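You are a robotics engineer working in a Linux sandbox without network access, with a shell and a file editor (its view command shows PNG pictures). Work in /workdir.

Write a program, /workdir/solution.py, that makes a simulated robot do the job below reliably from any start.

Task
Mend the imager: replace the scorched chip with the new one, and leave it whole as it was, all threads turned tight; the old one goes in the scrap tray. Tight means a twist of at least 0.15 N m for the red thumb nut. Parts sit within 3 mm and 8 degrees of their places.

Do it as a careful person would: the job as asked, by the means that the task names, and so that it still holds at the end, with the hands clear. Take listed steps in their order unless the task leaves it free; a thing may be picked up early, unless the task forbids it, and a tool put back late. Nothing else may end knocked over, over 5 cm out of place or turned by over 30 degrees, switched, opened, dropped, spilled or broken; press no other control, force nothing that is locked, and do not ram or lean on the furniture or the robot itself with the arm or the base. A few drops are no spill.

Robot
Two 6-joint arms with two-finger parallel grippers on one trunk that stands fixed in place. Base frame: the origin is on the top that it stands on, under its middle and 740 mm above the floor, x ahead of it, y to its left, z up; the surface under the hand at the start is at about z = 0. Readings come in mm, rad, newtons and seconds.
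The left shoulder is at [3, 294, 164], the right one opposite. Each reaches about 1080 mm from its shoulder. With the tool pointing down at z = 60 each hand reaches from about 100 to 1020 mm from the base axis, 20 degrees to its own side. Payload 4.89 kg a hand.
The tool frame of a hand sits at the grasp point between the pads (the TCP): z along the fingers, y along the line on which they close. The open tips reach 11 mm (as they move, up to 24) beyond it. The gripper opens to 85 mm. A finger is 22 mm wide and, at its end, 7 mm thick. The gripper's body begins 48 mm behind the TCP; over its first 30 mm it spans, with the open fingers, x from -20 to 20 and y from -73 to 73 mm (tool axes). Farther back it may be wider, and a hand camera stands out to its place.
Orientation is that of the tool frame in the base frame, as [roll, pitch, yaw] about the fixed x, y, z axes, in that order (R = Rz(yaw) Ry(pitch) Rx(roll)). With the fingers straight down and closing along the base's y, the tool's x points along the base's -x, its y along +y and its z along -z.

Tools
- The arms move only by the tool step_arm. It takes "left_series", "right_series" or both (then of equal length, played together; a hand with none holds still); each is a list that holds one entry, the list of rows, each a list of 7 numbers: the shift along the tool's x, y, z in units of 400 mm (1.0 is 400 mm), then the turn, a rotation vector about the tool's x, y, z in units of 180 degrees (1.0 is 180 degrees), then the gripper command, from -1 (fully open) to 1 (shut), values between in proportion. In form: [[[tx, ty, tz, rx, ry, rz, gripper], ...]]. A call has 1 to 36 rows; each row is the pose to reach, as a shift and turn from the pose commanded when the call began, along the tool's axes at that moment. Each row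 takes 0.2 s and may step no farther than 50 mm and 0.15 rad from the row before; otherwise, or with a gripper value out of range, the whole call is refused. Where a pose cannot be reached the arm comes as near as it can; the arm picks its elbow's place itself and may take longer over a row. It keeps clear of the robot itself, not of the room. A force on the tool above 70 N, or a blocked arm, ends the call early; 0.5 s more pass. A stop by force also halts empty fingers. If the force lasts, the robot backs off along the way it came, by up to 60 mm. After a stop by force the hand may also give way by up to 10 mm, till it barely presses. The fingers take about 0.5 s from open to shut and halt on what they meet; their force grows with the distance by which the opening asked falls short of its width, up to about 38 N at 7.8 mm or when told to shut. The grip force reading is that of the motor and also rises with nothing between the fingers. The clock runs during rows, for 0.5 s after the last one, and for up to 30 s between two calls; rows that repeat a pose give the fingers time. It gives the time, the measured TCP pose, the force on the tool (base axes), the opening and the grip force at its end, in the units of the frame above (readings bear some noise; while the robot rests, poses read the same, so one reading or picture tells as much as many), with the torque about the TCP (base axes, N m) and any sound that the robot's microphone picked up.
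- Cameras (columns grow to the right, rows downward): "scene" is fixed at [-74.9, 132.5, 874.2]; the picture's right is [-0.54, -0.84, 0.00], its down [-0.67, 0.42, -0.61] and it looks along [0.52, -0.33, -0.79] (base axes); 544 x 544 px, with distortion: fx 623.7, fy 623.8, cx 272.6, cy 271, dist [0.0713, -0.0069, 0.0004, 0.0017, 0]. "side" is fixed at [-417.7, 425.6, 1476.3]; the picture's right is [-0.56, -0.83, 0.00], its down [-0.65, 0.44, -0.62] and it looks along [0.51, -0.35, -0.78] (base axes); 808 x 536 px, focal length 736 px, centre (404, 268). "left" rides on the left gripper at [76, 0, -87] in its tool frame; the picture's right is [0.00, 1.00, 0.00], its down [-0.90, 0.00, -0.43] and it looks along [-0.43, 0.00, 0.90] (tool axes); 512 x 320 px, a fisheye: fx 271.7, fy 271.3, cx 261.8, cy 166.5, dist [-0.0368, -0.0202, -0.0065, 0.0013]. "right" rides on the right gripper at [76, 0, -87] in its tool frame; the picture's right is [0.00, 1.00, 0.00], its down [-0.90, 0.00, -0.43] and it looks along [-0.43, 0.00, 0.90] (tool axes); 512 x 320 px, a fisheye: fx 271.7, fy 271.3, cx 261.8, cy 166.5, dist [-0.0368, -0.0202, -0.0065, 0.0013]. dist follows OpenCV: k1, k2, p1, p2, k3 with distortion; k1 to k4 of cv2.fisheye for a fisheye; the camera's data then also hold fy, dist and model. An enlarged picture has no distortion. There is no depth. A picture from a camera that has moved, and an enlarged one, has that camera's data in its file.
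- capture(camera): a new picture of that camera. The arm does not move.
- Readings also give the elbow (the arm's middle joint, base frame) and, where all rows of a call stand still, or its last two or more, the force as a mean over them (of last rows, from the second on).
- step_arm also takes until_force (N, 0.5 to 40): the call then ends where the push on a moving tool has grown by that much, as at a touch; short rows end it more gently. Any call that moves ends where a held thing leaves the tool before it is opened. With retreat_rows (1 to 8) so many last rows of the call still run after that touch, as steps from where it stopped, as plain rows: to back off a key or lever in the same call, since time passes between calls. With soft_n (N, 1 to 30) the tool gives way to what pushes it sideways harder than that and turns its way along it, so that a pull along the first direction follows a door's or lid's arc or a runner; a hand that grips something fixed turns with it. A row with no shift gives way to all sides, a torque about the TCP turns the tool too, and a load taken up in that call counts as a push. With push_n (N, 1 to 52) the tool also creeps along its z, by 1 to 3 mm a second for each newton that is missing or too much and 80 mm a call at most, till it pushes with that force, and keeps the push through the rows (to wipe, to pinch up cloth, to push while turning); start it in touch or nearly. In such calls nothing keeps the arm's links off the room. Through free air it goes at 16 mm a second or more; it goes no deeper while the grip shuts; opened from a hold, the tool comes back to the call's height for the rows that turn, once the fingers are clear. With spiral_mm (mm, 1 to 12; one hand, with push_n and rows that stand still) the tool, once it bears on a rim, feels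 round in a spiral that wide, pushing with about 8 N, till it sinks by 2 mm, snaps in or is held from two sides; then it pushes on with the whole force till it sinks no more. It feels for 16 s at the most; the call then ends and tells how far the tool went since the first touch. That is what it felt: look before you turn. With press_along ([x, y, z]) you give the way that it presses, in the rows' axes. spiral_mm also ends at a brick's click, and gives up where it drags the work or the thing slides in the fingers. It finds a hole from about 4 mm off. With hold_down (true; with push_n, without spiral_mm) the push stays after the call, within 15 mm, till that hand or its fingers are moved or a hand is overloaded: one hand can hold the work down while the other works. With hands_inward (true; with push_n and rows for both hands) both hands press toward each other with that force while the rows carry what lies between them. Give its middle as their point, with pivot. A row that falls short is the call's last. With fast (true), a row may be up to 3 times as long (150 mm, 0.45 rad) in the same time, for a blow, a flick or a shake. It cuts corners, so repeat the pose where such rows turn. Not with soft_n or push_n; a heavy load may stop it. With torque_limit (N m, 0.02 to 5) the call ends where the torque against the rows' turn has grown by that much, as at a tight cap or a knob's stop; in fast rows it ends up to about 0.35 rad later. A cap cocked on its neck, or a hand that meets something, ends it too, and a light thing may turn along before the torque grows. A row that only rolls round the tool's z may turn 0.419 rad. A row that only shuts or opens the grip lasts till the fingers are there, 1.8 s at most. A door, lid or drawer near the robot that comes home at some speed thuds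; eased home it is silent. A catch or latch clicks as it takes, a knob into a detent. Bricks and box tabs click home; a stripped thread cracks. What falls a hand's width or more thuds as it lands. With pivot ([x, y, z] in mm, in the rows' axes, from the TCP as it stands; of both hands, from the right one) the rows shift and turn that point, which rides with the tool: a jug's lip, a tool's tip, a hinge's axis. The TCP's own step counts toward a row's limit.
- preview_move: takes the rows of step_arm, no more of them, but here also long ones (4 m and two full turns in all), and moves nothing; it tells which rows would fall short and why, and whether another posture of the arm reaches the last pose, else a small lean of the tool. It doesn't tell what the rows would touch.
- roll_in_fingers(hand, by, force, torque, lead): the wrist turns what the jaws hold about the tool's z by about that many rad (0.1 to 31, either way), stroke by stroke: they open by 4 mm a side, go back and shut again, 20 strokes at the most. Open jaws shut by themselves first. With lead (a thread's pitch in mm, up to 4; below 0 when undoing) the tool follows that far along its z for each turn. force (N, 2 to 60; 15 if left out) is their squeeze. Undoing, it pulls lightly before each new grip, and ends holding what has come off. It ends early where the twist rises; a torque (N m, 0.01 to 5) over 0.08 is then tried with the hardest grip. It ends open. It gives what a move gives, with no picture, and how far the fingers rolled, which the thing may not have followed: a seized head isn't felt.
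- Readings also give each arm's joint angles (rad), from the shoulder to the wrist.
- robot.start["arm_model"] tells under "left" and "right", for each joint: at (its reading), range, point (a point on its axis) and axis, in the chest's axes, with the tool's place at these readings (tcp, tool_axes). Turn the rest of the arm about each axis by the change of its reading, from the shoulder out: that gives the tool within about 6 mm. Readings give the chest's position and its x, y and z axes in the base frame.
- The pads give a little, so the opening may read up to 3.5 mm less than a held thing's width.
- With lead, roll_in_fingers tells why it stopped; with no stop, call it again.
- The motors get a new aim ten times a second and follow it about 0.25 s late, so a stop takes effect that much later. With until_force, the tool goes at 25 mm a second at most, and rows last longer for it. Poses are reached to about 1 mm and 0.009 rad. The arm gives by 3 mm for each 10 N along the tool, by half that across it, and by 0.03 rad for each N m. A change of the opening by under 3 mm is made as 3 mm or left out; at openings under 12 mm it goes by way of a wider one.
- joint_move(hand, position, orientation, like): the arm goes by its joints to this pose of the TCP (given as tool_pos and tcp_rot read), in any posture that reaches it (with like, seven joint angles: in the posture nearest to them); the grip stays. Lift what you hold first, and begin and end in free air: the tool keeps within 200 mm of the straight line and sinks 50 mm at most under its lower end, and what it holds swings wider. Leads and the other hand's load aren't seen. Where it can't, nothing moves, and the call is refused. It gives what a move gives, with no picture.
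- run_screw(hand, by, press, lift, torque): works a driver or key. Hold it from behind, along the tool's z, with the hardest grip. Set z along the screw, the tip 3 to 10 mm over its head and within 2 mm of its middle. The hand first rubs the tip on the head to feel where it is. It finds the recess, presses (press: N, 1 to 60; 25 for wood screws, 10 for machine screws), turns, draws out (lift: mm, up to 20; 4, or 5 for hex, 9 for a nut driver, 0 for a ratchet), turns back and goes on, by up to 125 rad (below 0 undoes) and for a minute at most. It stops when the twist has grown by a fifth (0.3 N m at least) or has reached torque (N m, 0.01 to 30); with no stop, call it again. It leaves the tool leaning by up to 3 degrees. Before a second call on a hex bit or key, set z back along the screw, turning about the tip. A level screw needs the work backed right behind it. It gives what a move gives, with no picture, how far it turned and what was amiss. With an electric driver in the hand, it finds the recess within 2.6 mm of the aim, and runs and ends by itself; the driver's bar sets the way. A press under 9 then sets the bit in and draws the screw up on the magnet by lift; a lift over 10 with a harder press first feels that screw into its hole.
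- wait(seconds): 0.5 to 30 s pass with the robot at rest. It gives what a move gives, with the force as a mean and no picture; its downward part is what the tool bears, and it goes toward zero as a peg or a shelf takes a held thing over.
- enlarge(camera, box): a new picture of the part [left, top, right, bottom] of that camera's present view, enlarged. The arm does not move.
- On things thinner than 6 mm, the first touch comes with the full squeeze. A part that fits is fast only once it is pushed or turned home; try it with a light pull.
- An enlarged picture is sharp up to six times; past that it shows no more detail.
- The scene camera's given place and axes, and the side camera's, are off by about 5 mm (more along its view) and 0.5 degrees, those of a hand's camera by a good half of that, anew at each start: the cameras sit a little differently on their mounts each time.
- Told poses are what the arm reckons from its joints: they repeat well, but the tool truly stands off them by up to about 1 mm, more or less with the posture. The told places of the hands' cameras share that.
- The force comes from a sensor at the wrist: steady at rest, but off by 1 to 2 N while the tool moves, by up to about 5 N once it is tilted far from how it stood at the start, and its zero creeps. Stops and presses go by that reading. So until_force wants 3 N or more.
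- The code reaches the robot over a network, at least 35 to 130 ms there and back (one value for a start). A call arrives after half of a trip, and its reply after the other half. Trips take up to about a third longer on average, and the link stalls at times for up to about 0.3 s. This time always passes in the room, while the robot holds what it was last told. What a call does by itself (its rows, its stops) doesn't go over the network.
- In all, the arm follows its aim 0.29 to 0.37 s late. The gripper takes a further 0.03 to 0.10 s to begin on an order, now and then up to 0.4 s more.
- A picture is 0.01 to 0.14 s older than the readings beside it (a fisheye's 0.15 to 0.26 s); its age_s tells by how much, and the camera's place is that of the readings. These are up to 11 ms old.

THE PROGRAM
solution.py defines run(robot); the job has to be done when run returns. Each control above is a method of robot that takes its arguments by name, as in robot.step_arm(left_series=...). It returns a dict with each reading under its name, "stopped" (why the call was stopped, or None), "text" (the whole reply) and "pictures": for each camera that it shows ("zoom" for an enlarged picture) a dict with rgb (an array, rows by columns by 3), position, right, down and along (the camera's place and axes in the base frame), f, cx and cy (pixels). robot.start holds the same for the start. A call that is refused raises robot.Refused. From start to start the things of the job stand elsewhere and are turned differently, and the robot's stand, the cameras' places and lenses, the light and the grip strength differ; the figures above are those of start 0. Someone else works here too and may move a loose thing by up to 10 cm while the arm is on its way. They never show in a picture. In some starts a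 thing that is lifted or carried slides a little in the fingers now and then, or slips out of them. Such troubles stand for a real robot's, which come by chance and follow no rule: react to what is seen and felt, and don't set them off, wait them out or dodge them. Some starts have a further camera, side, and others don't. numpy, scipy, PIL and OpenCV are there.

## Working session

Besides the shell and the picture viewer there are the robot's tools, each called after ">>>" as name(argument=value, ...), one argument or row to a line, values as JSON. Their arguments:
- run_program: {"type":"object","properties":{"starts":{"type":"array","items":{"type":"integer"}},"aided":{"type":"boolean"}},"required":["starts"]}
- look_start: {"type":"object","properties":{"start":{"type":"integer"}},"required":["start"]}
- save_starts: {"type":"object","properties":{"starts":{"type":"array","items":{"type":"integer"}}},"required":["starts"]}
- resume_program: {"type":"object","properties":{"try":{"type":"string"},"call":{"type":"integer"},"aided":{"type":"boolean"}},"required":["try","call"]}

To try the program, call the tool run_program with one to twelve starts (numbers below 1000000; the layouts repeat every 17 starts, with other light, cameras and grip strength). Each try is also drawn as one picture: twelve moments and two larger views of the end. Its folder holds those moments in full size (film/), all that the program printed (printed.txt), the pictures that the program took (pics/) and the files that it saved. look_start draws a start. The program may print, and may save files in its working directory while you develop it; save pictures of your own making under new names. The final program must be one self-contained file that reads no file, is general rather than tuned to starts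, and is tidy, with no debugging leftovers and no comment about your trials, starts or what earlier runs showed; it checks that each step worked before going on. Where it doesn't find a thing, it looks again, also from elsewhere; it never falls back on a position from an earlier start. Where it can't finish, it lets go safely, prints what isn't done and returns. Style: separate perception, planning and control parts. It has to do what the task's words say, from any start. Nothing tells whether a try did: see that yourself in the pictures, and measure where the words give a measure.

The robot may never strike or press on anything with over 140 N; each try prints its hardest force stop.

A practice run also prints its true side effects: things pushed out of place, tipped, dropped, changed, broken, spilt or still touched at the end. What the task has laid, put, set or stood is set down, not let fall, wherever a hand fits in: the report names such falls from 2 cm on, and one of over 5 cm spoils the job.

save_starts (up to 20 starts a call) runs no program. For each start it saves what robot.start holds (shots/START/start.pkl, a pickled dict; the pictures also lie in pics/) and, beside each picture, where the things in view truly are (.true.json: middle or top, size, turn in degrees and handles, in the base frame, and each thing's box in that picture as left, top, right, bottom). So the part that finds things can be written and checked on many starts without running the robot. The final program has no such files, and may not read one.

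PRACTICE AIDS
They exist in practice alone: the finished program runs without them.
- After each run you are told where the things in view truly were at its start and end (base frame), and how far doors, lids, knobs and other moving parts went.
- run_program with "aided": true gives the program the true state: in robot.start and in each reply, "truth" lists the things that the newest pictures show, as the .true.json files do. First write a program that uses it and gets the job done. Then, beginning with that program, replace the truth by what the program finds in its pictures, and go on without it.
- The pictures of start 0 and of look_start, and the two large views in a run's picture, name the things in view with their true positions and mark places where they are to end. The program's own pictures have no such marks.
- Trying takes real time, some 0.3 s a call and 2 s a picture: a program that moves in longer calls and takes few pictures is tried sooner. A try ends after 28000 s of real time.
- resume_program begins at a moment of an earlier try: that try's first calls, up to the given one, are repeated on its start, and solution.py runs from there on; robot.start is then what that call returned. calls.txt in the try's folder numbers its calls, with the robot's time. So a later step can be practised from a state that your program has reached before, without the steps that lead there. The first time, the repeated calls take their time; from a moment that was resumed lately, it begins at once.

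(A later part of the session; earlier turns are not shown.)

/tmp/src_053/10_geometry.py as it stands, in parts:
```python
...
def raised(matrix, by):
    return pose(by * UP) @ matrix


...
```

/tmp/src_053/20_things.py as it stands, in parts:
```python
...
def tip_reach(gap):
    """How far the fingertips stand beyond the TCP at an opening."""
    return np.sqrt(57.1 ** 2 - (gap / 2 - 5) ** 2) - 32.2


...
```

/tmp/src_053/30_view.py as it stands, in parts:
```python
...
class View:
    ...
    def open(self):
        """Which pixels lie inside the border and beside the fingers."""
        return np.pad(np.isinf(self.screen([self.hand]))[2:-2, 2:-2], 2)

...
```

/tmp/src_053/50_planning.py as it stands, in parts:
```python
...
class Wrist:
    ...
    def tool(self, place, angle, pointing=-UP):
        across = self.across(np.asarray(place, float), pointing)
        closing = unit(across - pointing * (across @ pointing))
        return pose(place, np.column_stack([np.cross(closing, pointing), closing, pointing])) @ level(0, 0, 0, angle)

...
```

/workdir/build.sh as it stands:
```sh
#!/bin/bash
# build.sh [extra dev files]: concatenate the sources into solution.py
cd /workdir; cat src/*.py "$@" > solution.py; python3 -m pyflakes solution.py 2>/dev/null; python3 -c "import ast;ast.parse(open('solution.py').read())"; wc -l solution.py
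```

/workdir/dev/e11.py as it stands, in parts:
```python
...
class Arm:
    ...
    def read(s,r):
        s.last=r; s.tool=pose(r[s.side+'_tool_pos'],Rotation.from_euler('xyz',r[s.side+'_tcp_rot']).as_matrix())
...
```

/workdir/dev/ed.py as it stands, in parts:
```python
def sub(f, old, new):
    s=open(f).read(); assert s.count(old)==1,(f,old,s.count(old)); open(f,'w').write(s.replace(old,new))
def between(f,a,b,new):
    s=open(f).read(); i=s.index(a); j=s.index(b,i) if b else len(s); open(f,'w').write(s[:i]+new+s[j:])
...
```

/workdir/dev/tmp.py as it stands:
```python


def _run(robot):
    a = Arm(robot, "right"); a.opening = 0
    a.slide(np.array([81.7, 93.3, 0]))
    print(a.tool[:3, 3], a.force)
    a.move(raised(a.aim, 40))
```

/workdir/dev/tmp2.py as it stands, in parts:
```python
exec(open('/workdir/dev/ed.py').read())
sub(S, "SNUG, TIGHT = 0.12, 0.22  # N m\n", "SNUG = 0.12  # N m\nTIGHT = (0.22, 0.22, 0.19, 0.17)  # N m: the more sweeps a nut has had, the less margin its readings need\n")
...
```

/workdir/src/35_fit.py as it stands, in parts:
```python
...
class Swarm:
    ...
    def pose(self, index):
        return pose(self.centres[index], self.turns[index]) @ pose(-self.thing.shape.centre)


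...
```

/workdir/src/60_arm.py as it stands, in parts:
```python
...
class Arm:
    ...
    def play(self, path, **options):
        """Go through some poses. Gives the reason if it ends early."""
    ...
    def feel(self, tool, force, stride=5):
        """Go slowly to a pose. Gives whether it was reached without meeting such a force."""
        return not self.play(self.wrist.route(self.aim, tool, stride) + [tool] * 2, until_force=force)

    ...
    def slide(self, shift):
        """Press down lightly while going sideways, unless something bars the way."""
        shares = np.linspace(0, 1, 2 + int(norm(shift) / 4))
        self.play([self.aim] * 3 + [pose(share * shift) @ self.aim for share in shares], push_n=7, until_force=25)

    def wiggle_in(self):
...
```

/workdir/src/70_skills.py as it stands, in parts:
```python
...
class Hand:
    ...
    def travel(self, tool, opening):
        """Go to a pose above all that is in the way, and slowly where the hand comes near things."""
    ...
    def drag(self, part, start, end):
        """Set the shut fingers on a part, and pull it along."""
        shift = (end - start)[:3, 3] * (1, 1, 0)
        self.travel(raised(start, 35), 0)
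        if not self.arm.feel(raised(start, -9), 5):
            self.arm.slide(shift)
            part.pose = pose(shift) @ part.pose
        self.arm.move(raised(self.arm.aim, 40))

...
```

```bash
cd /workdir && cat dev/ed.py && python3 - <<'EOF'
exec(open('dev/ed.py').read())
sub(A, '''        """Press down lightly while going sideways, unless something bars the way."""
        shares = np.linspace(0, 1, 2 + int(norm(shift) / 4))
        self.play([self.aim] * 3 + [pose(share * shift) @ self.aim for share in shares], push_n=7, until_force=25)
''', '''        """Press down lightly while going sideways, piece by piece, unless the shut fingers sink to the table."""
        pieces = 1 + int(norm(shift) / 16)
        for _ in range(pieces):
            rows = [pose(share * shift / pieces) @ self.aim for share in np.linspace(0, 1, 5)]
            if self.play(rows, push_n=7) or self.tool[2, 3] < tip_reach(0) + 3:
                break
''')
sub(S, '''        shift = (end - start)[:3, 3] * (1, 1, 0)
        self.travel(raised(start, 35), 0)
        if not self.arm.feel(raised(start, -9), 5):
            self.arm.slide(shift)
            part.pose = pose(shift) @ part.pose
''', '''        self.travel(raised(start, 35), 0)
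        if not self.arm.feel(raised(start, -9), 5):
            self.arm.slide((end - start)[:3, 3] * (1, 1, 0))
            part.pose = pose((self.arm.tool - start)[:3, 3] * (1, 1, 0)) @ part.pose
''')
EOF
./build.sh dev/wrap.py dev/tmp.py; sed -n 160,185p runs/054_start1008/log.txt | cut -c1-220; grep -c "choose_drag -> \[" runs/*/log.txt | grep -v ":0"
```

```text
def sub(f, old, new):
    s=open(f).read(); assert s.count(old)==1,(f,old,s.count(old)); open(f,'w').write(s.replace(old,new))
def between(f,a,b,new):
    s=open(f).read(); i=s.index(a); j=s.index(b,i) if b else len(s); open(f,'w').write(s[:i]+new+s[j:])
H,GE,T,V,G,F,P,A,S,J=['/workdir/src/'+n+'.py' for n in '00_head 10_geometry 20_things 30_view 33_ground 35_fit 50_planning 60_arm 70_skills 80_job'.split()]
2029 solution.py
 865.8  preview no right hand would fall short: row 8, 9, 10, 11, 12, 13 (row 8: the arm would meet the robot's body; short by 11.0 mm and 0.0 rad; no clear posture reaches the last pose from here; it does with the tool 
 865.8  preview no right hand would fall short: row 10, 11, 12, 13, 14, 15, 16 (row 10: the arm would meet the robot's body; short by 12.0 mm and 0.0 rad; no clear posture reaches the last pose from here; it does with th
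 865.8 choose_drag -> [256.6 -236.8 38.6 yaw 159 tilt 0.0v] [281.0 -250.5 33.7 yaw 159 tilt 0.0v] 
 876.6 # 508 STOP stopped in row 8 (right hand): the force on the tool changed by as muc [257.2, -236.7, 45.2] gap 0.0 F [0.6, 0.0, 0.9] 
 879.7 # 509 STOP  [281.1, -250.5, 39.4] gap 0.0 F [-0.1, 0.0, 0.2] 
 887.2  search -> thumb nut w[97, 98] [255.1 -254.8 7.4 yaw 25 tilt 79.9] 0.77 
 887.2 examine -> thumb nut w98 [255.1 -254.8 7.4 yaw 25 tilt 79.9] m 0.77 err [ 0.5 -0.2  0.2] T yaw -32.0 tilt 80 
 887.2 look_past -> w98 wall 216 
 887.2 choose_grasp -> (0, 0, 27) play 7 clash 1.8 turn 1.0 tool [282.4 -238.4 32.6 yaw -106 tilt 40.0v] q7 -0.9 cpu 3.9
 887.2  preview no right hand would fall short: row 20, 21, 22, 23, 24, 25, 26 (row 20: the arm would meet the robot's body; short by 7.0 mm and 0.0 rad; no clear posture reaches the last pose from here; it does with the
 887.2 choose_drag -> [264.5 -242.2 38.9 yaw -65 tilt 0.0v] [346.2 -148.9 33.7 yaw -65 tilt 0.0v] 
 896.1 # 521 STOP stopped in row 8 (right hand): the force on the tool changed by as muc [264.1, -242.3, 45.0] gap 0.0 F [0.9, -0.2, 1.5] 
 901.9 # 522 STOP stopped in row 26 (right hand): the force on the tool passed its limit [315.4, -183.4, 23.8] gap 0.0 F [1.1, -0.1, 0.5] 
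 909.7  search -> thumb nut w[99, 100] [351.5 -174.1 32.2 yaw -61 tilt 0.2v] 0.71 
 909.7 examine -> thumb nut w100 [351.5 -174.1 32.2 yaw -61 tilt 0.2v] m 0.71  
 916.4  search -> thumb nut w[101, 102] [351.5 -174.1 32.7 yaw -13 tilt 0.1v] 0.72 
 916.4 examine -> thumb nut w102 [351.5 -174.1 32.7 yaw -61 tilt 0.1v] m 0.72  
 924.4 look_past -> w103 wall 195 
 924.4 choose_grasp -> (0, 0, 27) play 16 clash -1.2 turn 5.2 tool [358.2 -179.3 26.7 yaw -38 tilt 42.6v] q7 -2.6 
 941.0  find_in_hand -> w104 m 0.61 d [-8.5  0.5  6.9] [ 0.002  0.066 -0.002]  
 944.0 choose_target -> [495.2 -202.1 7.3 yaw -111 tilt 80.2] False tool [490.9 -201.5 29.1 yaw 165 tilt 53.5v] 
 949.8  find_in_hand -> w105 m 0.70 d [10.5 -0.7 -7.1] [ 0.003 -0.059 -0.003]  
 954.7  # 550 STOP stopped in row 13 (right hand): the force on the tool changed by as mu [490.8, -201.3, 22.3] gap 21.1 F [3.2, 3.4, 1.3] 
 954.7  put !! something is in the way where the part was to go
 955.8 choose_target -> [526.0 -138.0 32.0 yaw 105 tilt 0.0v] False tool [532.8 -139.9 27.1 yaw -15 tilt 42.9v] 
 962.1  find_in_hand -> w106 m 0.77 d [ 0.1  0.  -0.3] [ 0.002 -0.014 -0.001]  
runs/033_start7/log.txt:4
runs/035_start7/log.txt:9
runs/041_start6/log.txt:1
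runs/042_start6/log.txt:2
runs/046_start316/log.txt:4
runs/054_start1008/log.txt:3
```

>>> resume_program(
  try="054_start1008",
  call=521,
  aided=true,
)

```text
start 1008: the program ran to its end; ended at 906 s after 6 calls; force stops 1, the hardest at 79 N; side effects: none; picture: runs/056_start1008/film.png
truly, at the start (base frame, mm): new chip middle [109.0, -293.0, 5.0], turned 121.0 degrees; chip driver board middle [206.0, -147.0, 76.0], turned -45.0 degrees; backing plate middle [206.0, -147.0, 76.0], turned -45.0 degrees; finned chip cooler middle [206.0, -147.0, 90.0], turned -45.0 degrees; red thumb nut middle [180.0, -121.0, 101.0], turned -45.0 degrees; red thumb nut middle [233.0, -173.0, 101.0], turned -45.0 degrees; scrap tray top [414.0, -272.0, 4.0], turned -45.0 degrees; scrap tray middle [414.0, -272.0, 13.0], turned -45.0 degrees; imager leaflet middle [261.0, 85.0, 133.0], turned -31.0 degrees; chip carrier middle [311.0, -346.0, 6.0], turned -45.0 degrees
truly, at the end (base frame, mm): 
[ 310.  -189.4   24.1] [-0.1, -0.9, 1.2]
```

```bash
cd /workdir && cat runs/056_start1008/log.txt | cut -c1-220; tail -12 runs/056_start1008/calls.txt | cut -c1-400; ls runs/056_start1008 runs/056_start1008/film runs/056_start1008/pics | head -50
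```

```text
 897.9 # 1 STOP  [274.5, -230.1, 47.3] gap 0.0 F [-0.6, 1.2, 8.7] 
 899.6 # 2 STOP  [284.6, -218.8, 44.1] gap 0.0 F [0.2, -0.2, 1.1] 
 901.3 # 3 STOP  [295.1, -207.1, 38.2] gap 0.0 F [0.1, -0.2, 0.8] 
 903.0 # 4 STOP  [305.4, -195.7, 27.9] gap 0.0 F [0.7, 0.2, 0.7] 
 904.6 # 5 STOP stopped in row 5 (right hand): the force on the tool passed its limit  [310.0, -189.4, 24.1] gap 0.0 F [-0.1, -0.9, 1.2] 
 906.1 END 0.400686391
516 887.2 s enlarge
517 892.2 s preview_move
518 892.3 s preview_move
519 892.4 s preview_move
520 893.9 s step_arm
521 896.1 s step_arm
522 897.9 s step_arm
523 899.6 s step_arm
524 901.3 s step_arm
525 903.0 s step_arm
526 904.6 s step_arm
527 906.1 s step_arm
runs/056_start1008:
calls.txt
film
film.png
log.txt
printed.txt
solution.py

runs/056_start1008/film:
00_894s.png
01_894s.png
02_894s.png
03_894s.png
04_894s.png
05_894s.png
06_906s.png
07_906s.png
08_906s.png
09_906s.png
10_906s.png
11_906s.pngls: cannot access 'runs/056_start1008/pics': No such file or directory
```

View /workdir/runs/056_start1008/film.png

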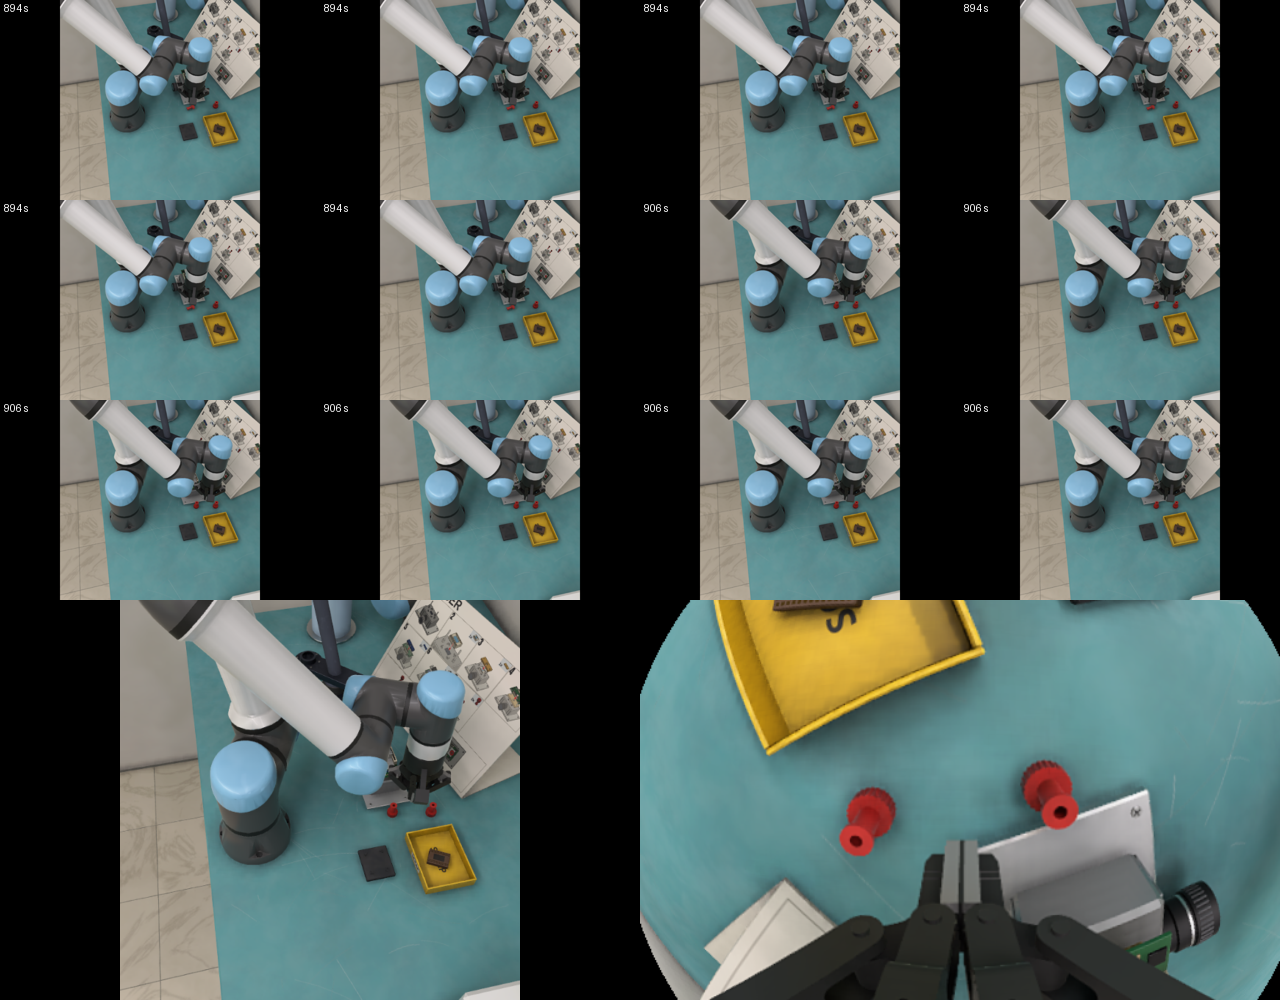

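```bash
cd /workdir && python3 - <<'EOF'
exec(open('dev/ed.py').read())
sub(A, '''        """Press down lightly while going sideways, piece by piece, unless the shut fingers sink to the table."""
        pieces = 1 + int(norm(shift) / 16)
        for _ in range(pieces):
            rows = [pose(share * shift / pieces) @ self.aim for share in np.linspace(0, 1, 5)]
            if self.play(rows, push_n=7) or self.tool[2, 3] < tip_reach(0) + 3:
                break
''', '''        """Press down lightly while going sideways, piece by piece, for as long as the fingers bear on a part."""
        pieces = 1 + int(norm(shift) / 12)
        self.play([self.aim] * 3, push_n=7)
        for _ in range(pieces):
            rows = [pose(share * shift / pieces) @ self.aim for share in np.linspace(0, 1, 4)]
            if self.play(rows, push_n=7) or self.force[2] < 3 or self.tool[2, 3] < tip_reach(0) + 2:
                break
''')
EOF
for r in 035_start7 042_start6 046_start316 041_start6; do echo == $r; grep -A6 "choose_drag -> \[" runs/$r/log.txt | grep "choose_drag\|STOP\|examine" | cut -c1-170 | head -24; done
```

```text
== 035_start7
 636.6 choose_drag -> [413.9 -297.2 39.4 yaw -165 tilt 0.0v] [409.2 -290.8 33.7 yaw -165 tilt 0.0v] 
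 642.6 # 80 STOP stopped in row 7 (right hand): the force on the tool changed by as muc [413.4, -296.7, 51.2] gap 0.0 F [-0.7, 0.4, 0.2] 
 644.7 # 81 STOP  [409.8, -290.6, 46.5] gap 0.0 F [-0.1, -0.2, -0.5] 
 660.6 examine -> new chip w20 [422.2 -308.0 15.5 yaw -122 tilt 49.0] m 0.73 err [ 0.1 -0.1  0.7] T yaw -122.0 tilt 47 
 660.6 choose_drag -> [413.7 -296.8 39.8 yaw -165 tilt 0.0v] [409.0 -290.3 33.7 yaw -165 tilt 0.0v] 
 669.1 # 95 STOP stopped in row 7 (right hand): the force on the tool changed by as muc [413.5, -297.4, 50.4] gap 0.0 F [-0.6, 0.3, -0.2] 
 671.0 # 96 STOP  [409.1, -291.1, 47.7] gap 0.0 F [-0.2, -0.1, -0.3] 
 678.4 examine -> new chip w22 [422.4 -307.6 14.9 yaw -121 tilt 48.3] m 0.76 err [0.3 0.2 0.1] T yaw -122.0 tilt 46 
 678.4 choose_drag -> [408.6 -305.0 39.2 yaw 177 tilt 0.0v] [403.9 -298.5 33.7 yaw 177 tilt 0.0v] 
 686.2 # 107 STOP stopped in row 8 (right hand): the force on the tool changed by as muc [408.7, -304.9, 48.1] gap 0.0 F [-0.4, 0.4, -0.4] 
 688.3 # 108 STOP  [403.9, -298.3, 42.5] gap 0.0 F [-0.2, -0.2, -0.5] 
 695.8 examine -> new chip w24 [420.5 -305.3 4.0 yaw 59 tilt 0.0] m 0.80 err [-0.5 -0.3 -0.2] T yaw -121.0 tilt 0 
 997.8 choose_drag -> [333.3 -214.1 58.1 yaw -149 tilt 0.0v] [232.3 -65.1 33.7 yaw -149 tilt 0.0v] 
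1005.2 # 299 STOP stopped in row 10 (right hand): the force on the tool changed by as mu [334.3, -213.6, 55.6] gap 0.0 F [-0.3, 0.7, 0.5] 
1013.1 # 300 STOP  [264.9, -111.3, 23.9] gap 0.0 F [2.6, -6.8, 8.6] 
1016.6 # 301 STOP  [233.0, -63.9, 23.7] gap 0.0 F [0.4, -4.1, 6.2] 
1033.3 examine -> cooler w81 [261.1 -130.3 50.7 yaw -40 tilt 28.2v] m 0.23 err [-64.5  69.2  14.9] T yaw -92.0 tilt 40 cpu 3.7
1090.1 choose_drag -> [323.6 -204.3 55.1 yaw -164 tilt 0.0v] [326.7 -128.3 33.7 yaw -164 tilt 0.0v] 
1099.4 # 350 STOP stopped in row 7 (right hand): the force on the tool changed by as muc [323.8, -203.9, 68.4] gap 0.0 F [-0.6, 0.5, 0.7] 
1104.9 # 351 STOP  [326.7, -128.3, 37.3] gap 0.0 F [-1.1, 0.4, -0.4] 
1112.6 examine -> cooler w95 [323.1 -189.9 7.3 yaw -98 tilt 9.6] m 0.82 err [-0.6  0.2 -0.8] T yaw -98.0 tilt 9 
1120.6 examine -> cooler w97 [323.4 -190.0 6.6 yaw -98 tilt 9.0] m 0.81 err [-0.4  0.1 -1.5] T yaw -98.0 tilt 9 
1120.6 choose_drag -> [324.6 -188.9 45.2 yaw -161 tilt 0.0v] [332.8 -129.5 33.7 yaw -161 tilt 0.0v] 
1127.9 # 368 STOP stopped in row 8 (right hand): the force on the tool changed by as muc [324.6, -188.7, 51.7] gap 0.0 F [-0.5, 0.1, 0.1] 
== 042_start6
1683.5 choose_drag -> [523.1 -181.6 46.1 yaw -150 tilt 0.0v] [406.6 -119.7 33.7 yaw -150 tilt 0.0v] 
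1691.5 # 692 STOP stopped in row 10 (right hand): the force on the tool changed by as mu [523.6, -182.0, 43.6] gap 0.0 F [-0.2, 0.2, 0.8] 
1699.5 # 693 STOP  [415.9, -124.0, 39.3] gap 0.0 F [2.5, -1.8, 7.1] 
1700.6 # 694 STOP  [405.7, -119.7, 39.1] gap 0.0 F [1.3, -1.0, 2.3] 
1716.8 examine -> cooler w212 [389.1 -84.3 20.4 yaw -51 tilt 1.4v] m 0.58 err [-0.  -0.5  0.4] T yaw -51.0 tilt 180 cpu 3.3
3234.7 choose_drag -> [386.9 -168.8 52.1 yaw -161 tilt 0.0v] [381.3 -89.0 33.7 yaw -161 tilt 0.0v] 
3240.3 # 1607 STOP stopped in row 11 (right hand): the force on the tool changed by as mu [387.0, -168.9, 45.4] gap 0.0 F [-0.5, 0.0, 1.1] 
3246.0 # 1608 STOP  [382.2, -89.3, 26.1] gap 0.0 F [-0.1, -3.0, 6.9] 
3253.9 examine -> driver board w481 [386.9 -111.9 0.0 yaw 121 tilt 0.0] m 0.87 err [-0.1 -0.9 -0.5] T yaw 121.0 tilt 0 
3257.2 examine -> driver board w482 [386.9 -111.9 0.0 yaw 121 tilt 0.0] m 0.92 err [-0.1 -0.9 -0.5] T yaw 121.0 tilt 0 
3264.5 examine -> new chip w484 [315.6 -232.3 -0.0 yaw -45 tilt 0.0] m 0.93 err [ 0.6 -0.3 -0.2] T yaw -45.0 tilt 0 
== 046_start316
1112.2 choose_drag -> [325.6 -175.7 38.1 yaw -142 tilt 0.0v] [318.5 -144.5 33.7 yaw -142 tilt 0.0v] 
1120.8 # 648 STOP stopped in row 8 (right hand): the force on the tool changed by as muc [325.6, -176.0, 45.9] gap 0.0 F [0.0, 0.6, 1.5] 
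1124.0 # 649 STOP  [318.8, -145.0, 35.9] gap 0.0 F [0.1, 0.8, 0.4] 
1139.3 examine -> thumb nut w141 [338.5 -166.1 6.7 yaw -62 tilt 81.4] m 0.61 err [ 0.5 -0.1 -0.9] T yaw -60.0 tilt 80 
1178.6 choose_drag -> [325.6 -175.3 38.5 yaw -159 tilt 0.0v] [305.7 -161.9 33.7 yaw -159 tilt 0.0v] 
1185.7 # 693 STOP stopped in row 8 (right hand): the force on the tool changed by as muc [325.6, -175.0, 46.0] gap 0.0 F [-0.2, 0.2, 1.0] 
1188.3 # 694 STOP  [305.5, -162.4, 42.7] gap 0.0 F [0.5, 1.6, 1.4] 
1203.4 examine -> thumb nut w154 [330.2 -156.5 6.9 yaw -86 tilt 80.3] m 0.57 err [ 0.5 -0.1 -0.5] T yaw -44.0 tilt 80 
1203.4 choose_drag -> [318.5 -167.1 38.2 yaw -157 tilt 0.0v] [346.1 -118.4 33.7 yaw -157 tilt 0.0v] 
1212.4 # 708 STOP stopped in row 8 (right hand): the force on the tool changed by as muc [318.4, -166.8, 45.9] gap 0.0 F [0.4, 0.4, 0.9] 
1216.6 # 709 STOP  [345.3, -119.9, 23.9] gap 0.0 F [-4.8, -4.4, 10.1] 
1232.2 examine -> thumb nut w157 [330.3 -156.6 6.7 yaw -147 tilt 80.2] m 0.54 err [ 0.5 -0.2 -0.6] T yaw -44.0 tilt 80 
1244.6 choose_drag -> [318.5 -167.1 38.2 yaw -157 tilt 0.0v] [252.6 -219.3 33.7 yaw -157 tilt 0.0v] 
1253.4 # 732 STOP stopped in row 8 (right hand): the force on the tool changed by as muc [318.5, -167.1, 45.8] gap 0.0 F [0.1, -0.2, 1.7] 
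1259.3 # 733 STOP  [255.1, -217.5, 24.2] gap 0.0 F [6.0, 6.9, 9.8] 
1274.9 examine -> thumb nut w163 [297.8 -186.0 32.2 yaw 83 tilt 0.2v] m 0.59  
== 041_start6
 886.7 choose_drag -> [186.9 21.4 38.3 yaw -123 tilt 0.0v] [229.5 69.2 33.7 yaw -123 tilt 0.0v] 
 895.5 # 217 STOP stopped in row 8 (right hand): the force on the tool changed by as muc [186.6, 21.4, 43.7] gap 0.0 F [-0.1, 0.7, 0.5] 
 900.4 # 218 STOP  [228.9, 69.0, 43.6] gap 0.0 F [-3.1, -1.7, 8.6] 
 916.0 examine -> cooler w52 [228.6 68.2 19.6 yaw 71 tilt 0.5v] m 0.73  cpu 3.4
```

```bash
cd /workdir && python3 - <<'EOF'
exec(open('dev/ed.py').read())
between(A, '''        """Press down lightly while going sideways''', '''    def wiggle_in''', '''        """Press down lightly while going sideways, piece by piece. Fingers that slide off stop short of the table."""
        pieces = 1 + int(norm(shift) / 12)
        self.play([self.aim] * 3, push_n=7)
        for _ in range(pieces):
            stopped = self.play([pose(share * shift / pieces) @ self.aim for share in np.linspace(0, 1, 4)], push_n=7)
            if stopped or (self.force[2] < 3 and self.tool[2, 3] < tip_reach(0) + 10):
                break

''')
EOF
./build.sh dev/wrap.py dev/tmp.py; awk 'length > 120' src/*.py; grep -n " 169[0-9]\.[0-9] s" runs/042_start6/calls.txt;  grep -n " 89[4-6]\.[0-9] s" runs/041_start6/calls.txt
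```

```text
2030 solution.py
975:975 1691.5 s step_arm
976:976 1699.5 s step_arm
500:500 895.5 s step_arm
```

>>> resume_program(
  try="054_start1008",
  call=521,
  aided=true,
)

```text
start 1008: the program ran to its end; ended at 907 s after 7 calls; force stops 0; side effects: none; picture: runs/057_start1008/film.png
truly, at the start (base frame, mm): new chip middle [109.0, -293.0, 5.0], turned 121.0 degrees; chip driver board middle [206.0, -147.0, 76.0], turned -45.0 degrees; backing plate middle [206.0, -147.0, 76.0], turned -45.0 degrees; finned chip cooler middle [206.0, -147.0, 90.0], turned -45.0 degrees; red thumb nut middle [180.0, -121.0, 101.0], turned -45.0 degrees; red thumb nut middle [233.0, -173.0, 101.0], turned -45.0 degrees; scrap tray top [414.0, -272.0, 4.0], turned -45.0 degrees; scrap tray middle [414.0, -272.0, 13.0], turned -45.0 degrees; imager leaflet middle [261.0, 85.0, 133.0], turned -31.0 degrees; chip carrier middle [311.0, -346.0, 6.0], turned -45.0 degrees
truly, at the end (base frame, mm): chip driver board middle [206.0, -147.0, 76.0], turned -45.0 degrees; backing plate middle [206.0, -147.0, 76.0], turned -45.0 degrees; finned chip cooler middle [206.0, -147.0, 90.0], turned -45.0 degrees; red thumb nut middle [351.0, -174.0, 16.0], turned -54.0 degrees; red thumb nut middle [281.0, -219.0, 16.0], turned -61.0 degrees; scorched chip middle [413.0, -273.0, 9.0], turned 15.0 degrees; scrap tray top [414.0, -272.0, 4.0], turned -45.0 degrees; scrap tray middle [414.0, -272.0, 13.0], turned -45.0 degrees; chip carrier middle [311.0, -346.0, 6.0], turned -45.0 degrees; imager leaflet middle [261.0, 85.0, 133.0], turned -31.0 degrees
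[ 301.8 -199.5   30.3] [0.2, 0.0, 0.6]
```

```bash
cd /workdir && cat runs/057_start1008/log.txt | cut -c1-160; sed -i 's/\[81.7, 93.3, 0\]/[42.6, 47.8, 0]/' dev/tmp.py && ./build.sh dev/wrap.py dev/tmp.py
```

```text
 897.5 # 1 STOP  [264.5, -241.8, 45.2] gap 0.0 F [-0.1, 0.5, 7.0] 
 899.0 # 2 STOP  [272.5, -233.3, 47.4] gap 0.0 F [-2.2, 1.0, 12.9] 
 900.5 # 3 STOP  [279.5, -225.1, 46.1] gap 0.0 F [1.2, 0.3, 2.7] 
 902.0 # 4 STOP  [287.0, -216.9, 43.7] gap 0.0 F [0.5, -0.7, -0.3] 
 903.5 # 5 STOP  [294.0, -208.1, 38.8] gap 0.0 F [0.5, -0.5, -0.2] 
 905.0 # 6 STOP  [301.8, -199.5, 30.3] gap 0.0 F [0.2, 0.0, 0.6] 
 906.5 END 0.330352966
2030 solution.py
```

>>> resume_program(
  try="041_start6",
  call=500,
  aided=true,
)

```text
start 6: the program ran to its end; ended at 907 s after 8 calls; force stops 0; side effects: none; picture: runs/058_start6/film.png
truly, at the start (base frame, mm): new chip middle [250.0, -391.0, 11.0], turned 85.0 degrees; chip driver board middle [242.0, -112.0, 76.0], turned -45.0 degrees; backing plate middle [242.0, -112.0, 76.0], turned -45.0 degrees; finned chip cooler middle [242.0, -112.0, 90.0], turned -45.0 degrees; red thumb nut middle [216.0, -86.0, 101.0], turned -45.0 degrees; red thumb nut middle [268.0, -138.0, 101.0], turned -45.0 degrees; scorched chip middle [242.0, -112.0, 57.0], turned -45.0 degrees; scrap tray top [449.0, -237.0, 4.0], turned -45.0 degrees; imager leaflet middle [478.0, 73.0, 133.0], turned -52.0 degrees; scrap tray middle [449.0, -237.0, 13.0], turned -45.0 degrees
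truly, at the end (base frame, mm): 
[227.   68.2  43.9] [-3.4, -2.7, 8.2]
```

```bash
cd /workdir && cat runs/058_start6/log.txt | cut -c1-160; ./build.sh; awk 'length > 120' solution.py; rm -rf /tmp/src_059; cp -r src /tmp/src_059; grep -n "open(\|pickle\|truth\|runs/" solution.py; sed -n 1,40p solution.py
```

```text
 896.1 # 1 STOP  [184.8, 20.8, 43.7] gap 0.0 F [-1.0, -2.0, 8.3] 
 897.7 # 2 STOP  [191.4, 28.6, 43.7] gap 0.0 F [-3.0, -2.4, 7.4] 
 899.2 # 3 STOP  [198.6, 36.5, 44.0] gap 0.0 F [-2.5, -1.2, 5.2] 
 900.7 # 4 STOP  [205.4, 44.3, 43.6] gap 0.0 F [-3.5, -2.3, 8.5] 
 902.3 # 5 STOP  [212.4, 52.0, 43.6] gap 0.0 F [-1.9, -3.3, 8.3] 
 903.8 # 6 STOP  [219.6, 60.3, 43.8] gap 0.0 F [-2.7, -1.8, 6.4] 
 905.3 # 7 STOP  [227.0, 68.2, 43.9] gap 0.0 F [-3.4, -2.7, 8.2] 
 906.9 END 0.675914021
1937 solution.py
477:    def open(self):
"""Mend the imager: swap its scorched chip for the new one and put it together again.

The right hand does the work and looks with its own camera. Each part is found in pictures,
carried, and looked at again where it was put; a step that did not work is done anew.
"""

import itertools
from contextlib import contextmanager, suppress
from dataclasses import dataclass, field
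from functools import cache, cached_property

import cv2
import numpy as np
from numpy.linalg import inv, norm
from scipy import ndimage
from scipy.spatial import KDTree
from scipy.spatial.transform import Rotation


class Mishap(Exception):
    """A step went wrong in a way that another attempt may put right."""


class Cramped(Mishap):
    """The robot was in its own way."""


class Failure(Exception):
    """The job cannot be carried on."""


# --------------------------------------------------------------------------------------
# Geometry: poses are 4 x 4 matrices, lengths are mm, angles are rad
# --------------------------------------------------------------------------------------

UP = np.array([0.0, 0.0, 1.0])


def unit(vector):
    return np.asarray(vector, float) / norm(vector)
```

>>> run_program(
  starts=[1027,1028,1029,1030,1031,1032,1033,1034],
)

```text
start 1027: the program ran to its end; ended at 1225 s after 775 calls; force stops 0; side effects: none; picture: runs/059_start1027/film.png
truly, at the start (base frame, mm): new chip middle [254.0, -403.0, 5.0], turned 146.0 degrees; chip driver board middle [242.0, -182.0, 76.0], turned -45.0 degrees; backing plate middle [242.0, -182.0, 76.0], turned -45.0 degrees; finned chip cooler middle [242.0, -182.0, 90.0], turned -45.0 degrees; red thumb nut middle [216.0, -156.0, 101.0], turned -45.0 degrees; red thumb nut middle [268.0, -209.0, 101.0], turned -45.0 degrees; scorched chip middle [242.0, -182.0, 57.0], turned -45.0 degrees; scrap tray top [387.0, -264.0, 4.0], turned -32.0 degrees; imager leaflet middle [377.0, 33.0, 133.0], turned -46.0 degrees; chip carrier middle [346.0, -382.0, 6.0], turned -45.0 degrees; scrap tray middle [387.0, -264.0, 13.0], turned -32.0 degrees
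truly, at the end (base frame, mm): new chip middle [242.0, -183.0, 57.0], turned -45.0 degrees; chip driver board middle [243.0, -182.0, 77.0], turned -46.0 degrees; backing plate middle [242.0, -182.0, 76.0], turned -45.0 degrees; finned chip cooler middle [242.0, -182.0, 90.0], turned -45.0 degrees; red thumb nut middle [216.0, -156.0, 101.0], turned 88.0 degrees; red thumb nut middle [268.0, -209.0, 101.0], turned 7.0 degrees; scorched chip middle [388.0, -265.0, 9.0], turned -2.0 degrees; scrap tray top [388.0, -264.0, 4.0], turned -32.0 degrees; imager leaflet middle [377.0, 33.0, 133.0], turned -46.0 degrees; scrap tray middle [388.0, -264.0, 13.0], turned -32.0 degrees; chip carrier middle [346.0, -382.0, 6.0], turned -45.0 degrees
cooler: the part slipped out of the fingers; trying again
new chip: the fingers did not close on the part; trying again
new chip: the part slipped out of the fingers; trying again
The imager is mended.

start 1028: the program ran to its end; ended at 1212 s after 682 calls; force stops 0; side effects: none; picture: runs/059_start1028/film.png
truly, at the start (base frame, mm): new chip middle [123.0, -272.0, 5.0], turned 160.0 degrees; chip driver board middle [206.0, -147.0, 76.0], turned -45.0 degrees; backing plate middle [206.0, -147.0, 76.0], turned -45.0 degrees; finned chip cooler middle [206.0, -147.0, 90.0], turned -45.0 degrees; red thumb nut middle [180.0, -121.0, 101.0], turned -45.0 degrees; red thumb nut middle [233.0, -173.0, 101.0], turned -45.0 degrees; scrap tray top [414.0, -272.0, 4.0], turned -45.0 degrees; imager leaflet middle [443.0, 13.0, 133.0], turned -59.0 degrees; scrap tray middle [414.0, -272.0, 13.0], turned -45.0 degrees
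truly, at the end (base frame, mm): new chip middle [206.0, -147.0, 57.0], turned 135.0 degrees; chip driver board middle [207.0, -147.0, 77.0], turned -45.0 degrees; backing plate middle [207.0, -147.0, 76.0], turned -45.0 degrees; finned chip cooler middle [206.0, -147.0, 90.0], turned -46.0 degrees; red thumb nut middle [180.0, -121.0, 101.0], turned 118.0 degrees; red thumb nut middle [233.0, -173.0, 101.0], turned 59.0 degrees; scorched chip middle [414.0, -272.0, 9.0], turned 15.0 degrees; scrap tray top [414.0, -272.0, 4.0], turned -45.0 degrees; imager leaflet middle [443.0, 13.0, 133.0], turned -59.0 degrees; chip carrier middle [311.0, -347.0, 6.0], turned -45.0 degrees; scrap tray middle [414.0, -272.0, 13.0], turned -45.0 degrees
The imager is mended.

start 1029: the program ran to its end; ended at 1215 s after 655 calls; force stops 0; side effects: none; picture: runs/059_start1029/film.png
truly, at the start (base frame, mm): new chip middle [222.0, -331.0, 5.0], turned 100.0 degrees; chip driver board middle [242.0, -182.0, 76.0], turned -45.0 degrees; backing plate middle [242.0, -182.0, 76.0], turned -45.0 degrees; finned chip cooler middle [242.0, -182.0, 90.0], turned -45.0 degrees; red thumb nut middle [216.0, -156.0, 101.0], turned -45.0 degrees; red thumb nut middle [268.0, -209.0, 101.0], turned -45.0 degrees; scrap tray top [449.0, -308.0, 4.0], turned -45.0 degrees; imager leaflet middle [398.0, 57.0, 133.0], turned -32.0 degrees; scrap tray middle [449.0, -308.0, 13.0], turned -45.0 degrees; chip carrier middle [346.0, -382.0, 6.0], turned -45.0 degrees
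truly, at the end (base frame, mm): new chip middle [242.0, -183.0, 57.0], turned 135.0 degrees; chip driver board middle [242.0, -182.0, 77.0], turned -45.0 degrees; backing plate middle [242.0, -183.0, 76.0], turned -45.0 degrees; finned chip cooler middle [242.0, -182.0, 90.0], turned -45.0 degrees; red thumb nut middle [216.0, -156.0, 101.0], turned 123.0 degrees; red thumb nut middle [268.0, -209.0, 101.0], turned 84.0 degrees; scorched chip middle [449.0, -308.0, 9.0], turned -15.0 degrees; scrap tray top [449.0, -308.0, 4.0], turned -45.0 degrees; imager leaflet middle [398.0, 57.0, 133.0], turned -32.0 degrees; chip carrier middle [346.0, -382.0, 6.0], turned -45.0 degrees; scrap tray middle [449.0, -308.0, 13.0], turned -45.0 degrees
The imager is mended.

start 1030: the program ran to its end; ended at 1203 s after 660 calls; force stops 0; side effects: none; picture: runs/059_start1030/film.png
truly, at the start (base frame, mm): new chip middle [114.0, -267.0, 5.0], turned 64.0 degrees; chip driver board middle [171.0, -112.0, 76.0], turned -45.0 degrees; backing plate middle [171.0, -112.0, 76.0], turned -45.0 degrees; finned chip cooler middle [171.0, -112.0, 90.0], turned -45.0 degrees; red thumb nut middle [145.0, -86.0, 101.0], turned -45.0 degrees; red thumb nut middle [197.0, -138.0, 101.0], turned -45.0 degrees; scorched chip middle [171.0, -112.0, 57.0], turned -45.0 degrees; scrap tray top [378.0, -237.0, 4.0], turned -45.0 degrees; imager leaflet middle [422.0, 23.0, 133.0], turned -35.0 degrees; scrap tray middle [378.0, -237.0, 13.0], turned -45.0 degrees; chip carrier middle [276.0, -311.0, 6.0], turned -45.0 degrees
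truly, at the end (base frame, mm): new chip middle [171.0, -111.0, 57.0], turned 135.0 degrees; chip driver board middle [172.0, -112.0, 77.0], turned -45.0 degrees; backing plate middle [172.0, -112.0, 76.0], turned -45.0 degrees; finned chip cooler middle [171.0, -111.0, 90.0], turned -46.0 degrees; red thumb nut middle [145.0, -86.0, 101.0], turned 44.0 degrees; red thumb nut middle [197.0, -138.0, 101.0], turned 43.0 degrees; scorched chip middle [378.0, -238.0, 9.0], turned -165.0 degrees; scrap tray top [378.0, -237.0, 4.0], turned -45.0 degrees; imager leaflet middle [422.0, 23.0, 133.0], turned -35.0 degrees; chip carrier middle [276.0, -311.0, 6.0], turned -45.0 degrees; scrap tray middle [378.0, -237.0, 13.0], turned -45.0 degrees
The imager is mended.

start 1031: the program ran to its end; ended at 1269 s after 704 calls; force stops 0; side effects: none; picture: runs/059_start1031/film.png
truly, at the start (base frame, mm): new chip middle [411.0, -457.0, 5.0], turned 115.0 degrees; chip driver board middle [242.0, -182.0, 76.0], turned -45.0 degrees; backing plate middle [242.0, -182.0, 76.0], turned -45.0 degrees; finned chip cooler middle [242.0, -182.0, 90.0], turned -45.0 degrees; red thumb nut middle [216.0, -156.0, 101.0], turned -45.0 degrees; red thumb nut middle [268.0, -209.0, 101.0], turned -45.0 degrees; scorched chip middle [242.0, -182.0, 57.0], turned -45.0 degrees; scrap tray top [449.0, -308.0, 4.0], turned -45.0 degrees; imager leaflet middle [302.0, 49.0, 133.0], turned -51.0 degrees; chip carrier middle [346.0, -382.0, 6.0], turned -45.0 degrees; scrap tray middle [449.0, -308.0, 13.0], turned -45.0 degrees
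truly, at the end (base frame, mm): new chip middle [242.0, -183.0, 57.0], turned 134.0 degrees; chip driver board middle [242.0, -182.0, 77.0], turned -45.0 degrees; backing plate middle [242.0, -182.0, 76.0], turned -45.0 degrees; finned chip cooler middle [242.0, -182.0, 90.0], turned -45.0 degrees; red thumb nut middle [216.0, -156.0, 101.0], turned -40.0 degrees; red thumb nut middle [268.0, -209.0, 101.0], turned 94.0 degrees; scorched chip middle [423.0, -284.0, 9.0], turned -54.0 degrees; scrap tray top [449.0, -308.0, 4.0], turned -45.0 degrees; imager leaflet middle [302.0, 49.0, 133.0], turned -51.0 degrees; chip carrier middle [346.0, -382.0, 6.0], turned -45.0 degrees; scrap tray middle [449.0, -308.0, 13.0], turned -45.0 degrees
scorched chip: the part slipped out of the fingers; trying again
thumb nut: the fingers did not close on the part; trying again
The imager is mended.

start 1032: the program ran to its end; ended at 1223 s after 667 calls; force stops 0; side effects: none; picture: runs/059_start1032/film.png
truly, at the start (base frame, mm): new chip middle [234.0, -338.0, 5.0], turned -101.0 degrees; chip driver board middle [242.0, -182.0, 76.0], turned -45.0 degrees; backing plate middle [242.0, -182.0, 76.0], turned -45.0 degrees; finned chip cooler middle [242.0, -182.0, 90.0], turned -45.0 degrees; red thumb nut middle [216.0, -156.0, 101.0], turned -45.0 degrees; red thumb nut middle [268.0, -209.0, 101.0], turned -45.0 degrees; scrap tray top [449.0, -308.0, 4.0], turned -45.0 degrees; imager leaflet middle [305.0, 86.0, 133.0], turned -46.0 degrees
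truly, at the end (base frame, mm): new chip middle [242.0, -183.0, 57.0], turned 135.0 degrees; chip driver board middle [242.0, -182.0, 77.0], turned -45.0 degrees; backing plate middle [242.0, -182.0, 76.0], turned -46.0 degrees; finned chip cooler middle [242.0, -182.0, 90.0], turned -45.0 degrees; red thumb nut middle [216.0, -156.0, 101.0], turned 109.0 degrees; red thumb nut middle [268.0, -209.0, 101.0], turned 58.0 degrees; scorched chip middle [449.0, -307.0, 9.0], turned -15.0 degrees; scrap tray top [449.0, -308.0, 4.0], turned -45.0 degrees; imager leaflet middle [305.0, 86.0, 133.0], turned -46.0 degrees; chip carrier middle [346.0, -382.0, 6.0], turned -45.0 degrees; scrap tray middle [449.0, -308.0, 13.0], turned -45.0 degrees
The imager is mended.

start 1033: the program ran to its end; ended at 1250 s after 738 calls; force stops 0; side effects: none; picture: runs/059_start1033/film.png
truly, at the start (base frame, mm): new chip middle [214.0, -385.0, 5.0], turned -41.0 degrees; chip driver board middle [242.0, -182.0, 76.0], turned -45.0 degrees; backing plate middle [242.0, -182.0, 76.0], turned -45.0 degrees; finned chip cooler middle [242.0, -182.0, 90.0], turned -45.0 degrees; red thumb nut middle [216.0, -156.0, 101.0], turned -45.0 degrees; red thumb nut middle [268.0, -209.0, 101.0], turned -45.0 degrees; scrap tray top [449.0, -308.0, 4.0], turned -45.0 degrees; imager leaflet middle [324.0, 52.0, 133.0], turned -26.0 degrees; chip carrier middle [346.0, -382.0, 6.0], turned -45.0 degrees; scrap tray middle [449.0, -308.0, 13.0], turned -45.0 degrees
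truly, at the end (base frame, mm): new chip middle [242.0, -183.0, 57.0], turned -45.0 degrees; chip driver board middle [242.0, -183.0, 77.0], turned -45.0 degrees; backing plate middle [242.0, -183.0, 76.0], turned -45.0 degrees; finned chip cooler middle [242.0, -182.0, 90.0], turned -45.0 degrees; red thumb nut middle [216.0, -156.0, 101.0], turned 105.0 degrees; red thumb nut middle [268.0, -209.0, 101.0], turned 53.0 degrees; scorched chip middle [449.0, -307.0, 9.0], turned 165.0 degrees; scrap tray top [449.0, -308.0, 4.0], turned -45.0 degrees; imager leaflet middle [324.0, 52.0, 133.0], turned -26.0 degrees; chip carrier middle [346.0, -382.0, 6.0], turned -45.0 degrees; scrap tray middle [449.0, -308.0, 13.0], turned -45.0 degrees
scorched chip: the part slipped out of the fingers; trying again
new chip: the part slipped out of the fingers; trying again
The imager is mended.

start 1034: the program ran to its end; ended at 1150 s after 640 calls; force stops 0; side effects: none; picture: runs/059_start1034/film.png
truly, at the start (base frame, mm): new chip middle [231.0, -199.0, 10.0], turned 98.0 degrees; chip driver board middle [171.0, -112.0, 76.0], turned -45.0 degrees; backing plate middle [171.0, -112.0, 76.0], turned -45.0 degrees; finned chip cooler middle [171.0, -112.0, 90.0], turned -45.0 degrees; red thumb nut middle [145.0, -86.0, 101.0], turned -45.0 degrees; red thumb nut middle [197.0, -138.0, 101.0], turned -45.0 degrees; scrap tray top [124.0, -258.0, 4.0], turned -40.0 degrees; imager leaflet middle [391.0, 53.0, 133.0], turned -39.0 degrees; chip carrier middle [276.0, -311.0, 6.0], turned -45.0 degrees; scrap tray middle [124.0, -258.0, 13.0], turned -40.0 degrees
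truly, at the end (base frame, mm): new chip middle [171.0, -112.0, 57.0], turned 135.0 degrees; chip driver board middle [172.0, -112.0, 77.0], turned -46.0 degrees; backing plate middle [171.0, -112.0, 76.0], turned -46.0 degrees; finned chip cooler middle [170.0, -112.0, 90.0], turned -45.0 degrees; red thumb nut middle [145.0, -86.0, 101.0], turned 122.0 degrees; red thumb nut middle [197.0, -138.0, 101.0], turned 95.0 degrees; scorched chip middle [123.0, -258.0, 9.0], turned 80.0 degrees; scrap tray top [124.0, -258.0, 4.0], turned -40.0 degrees; scrap tray middle [124.0, -258.0, 13.0], turned -40.0 degrees; imager leaflet middle [391.0, 53.0, 133.0], turned -39.0 degrees; chip carrier middle [276.0, -311.0, 6.0], turned -45.0 degrees
The imager is mended.
```

```bash
cd /workdir && grep -n "chip" src/20_things.py; cat dev/pp.py; ls runs/059_start1029/pics | wc -l; ls runs/059_start1029/pics | head -8; ls pics | head -80
```

```text
107:def chip(name, tone):
150:        self.old_chip = chip("scorched chip", ((0.42, -0.42, -2), (0.8, -0.05, -0.08)))
151:        self.new_chip = chip("new chip", ((0.2, -0.36, -0.36), (0.58, 0.09, 2)))
173:        self.padded = [self.new_chip, self.frame]
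174:        self.built_in = [self.old_chip, *self.stack, *self.nuts]
175:        self.all = [self.housing, self.tray, self.new_chip, *self.built_in]
exec(open('/workdir/dev/lib.py').read())
fs=sorted(glob.glob(f'/workdir/runs/{sys.argv[1]}/pics/*_zoom.png'),key=lambda f:int(f.split('/')[-1].split('_')[0]))
ims=[]; print(len(fs))
for n in range(int(sys.argv[2]),int(sys.argv[3])):
    f=fs[n]; d=json.load(open(f[:-3]+'json'))
    told=pose(d['position'],Rotation.from_matrix(np.column_stack([d['right'],d['down'],d['along']])).as_matrix())
    print(n,(told@inv(CAM))[:3,3].round().astype(int),end='; ')
    im=cv2.imread(f)[...,::-1].copy(); cv2.putText(im,str(n),(5,40),0,1.5,(255,0,255),2); ims.append(im)
save(ims,6,size=220)
226
000_left.json
000_left.png
000_right.json
000_right.png
000_scene.json
000_scene.png
000_side.json
000_side.png
a.png
m.png
m2.png
```

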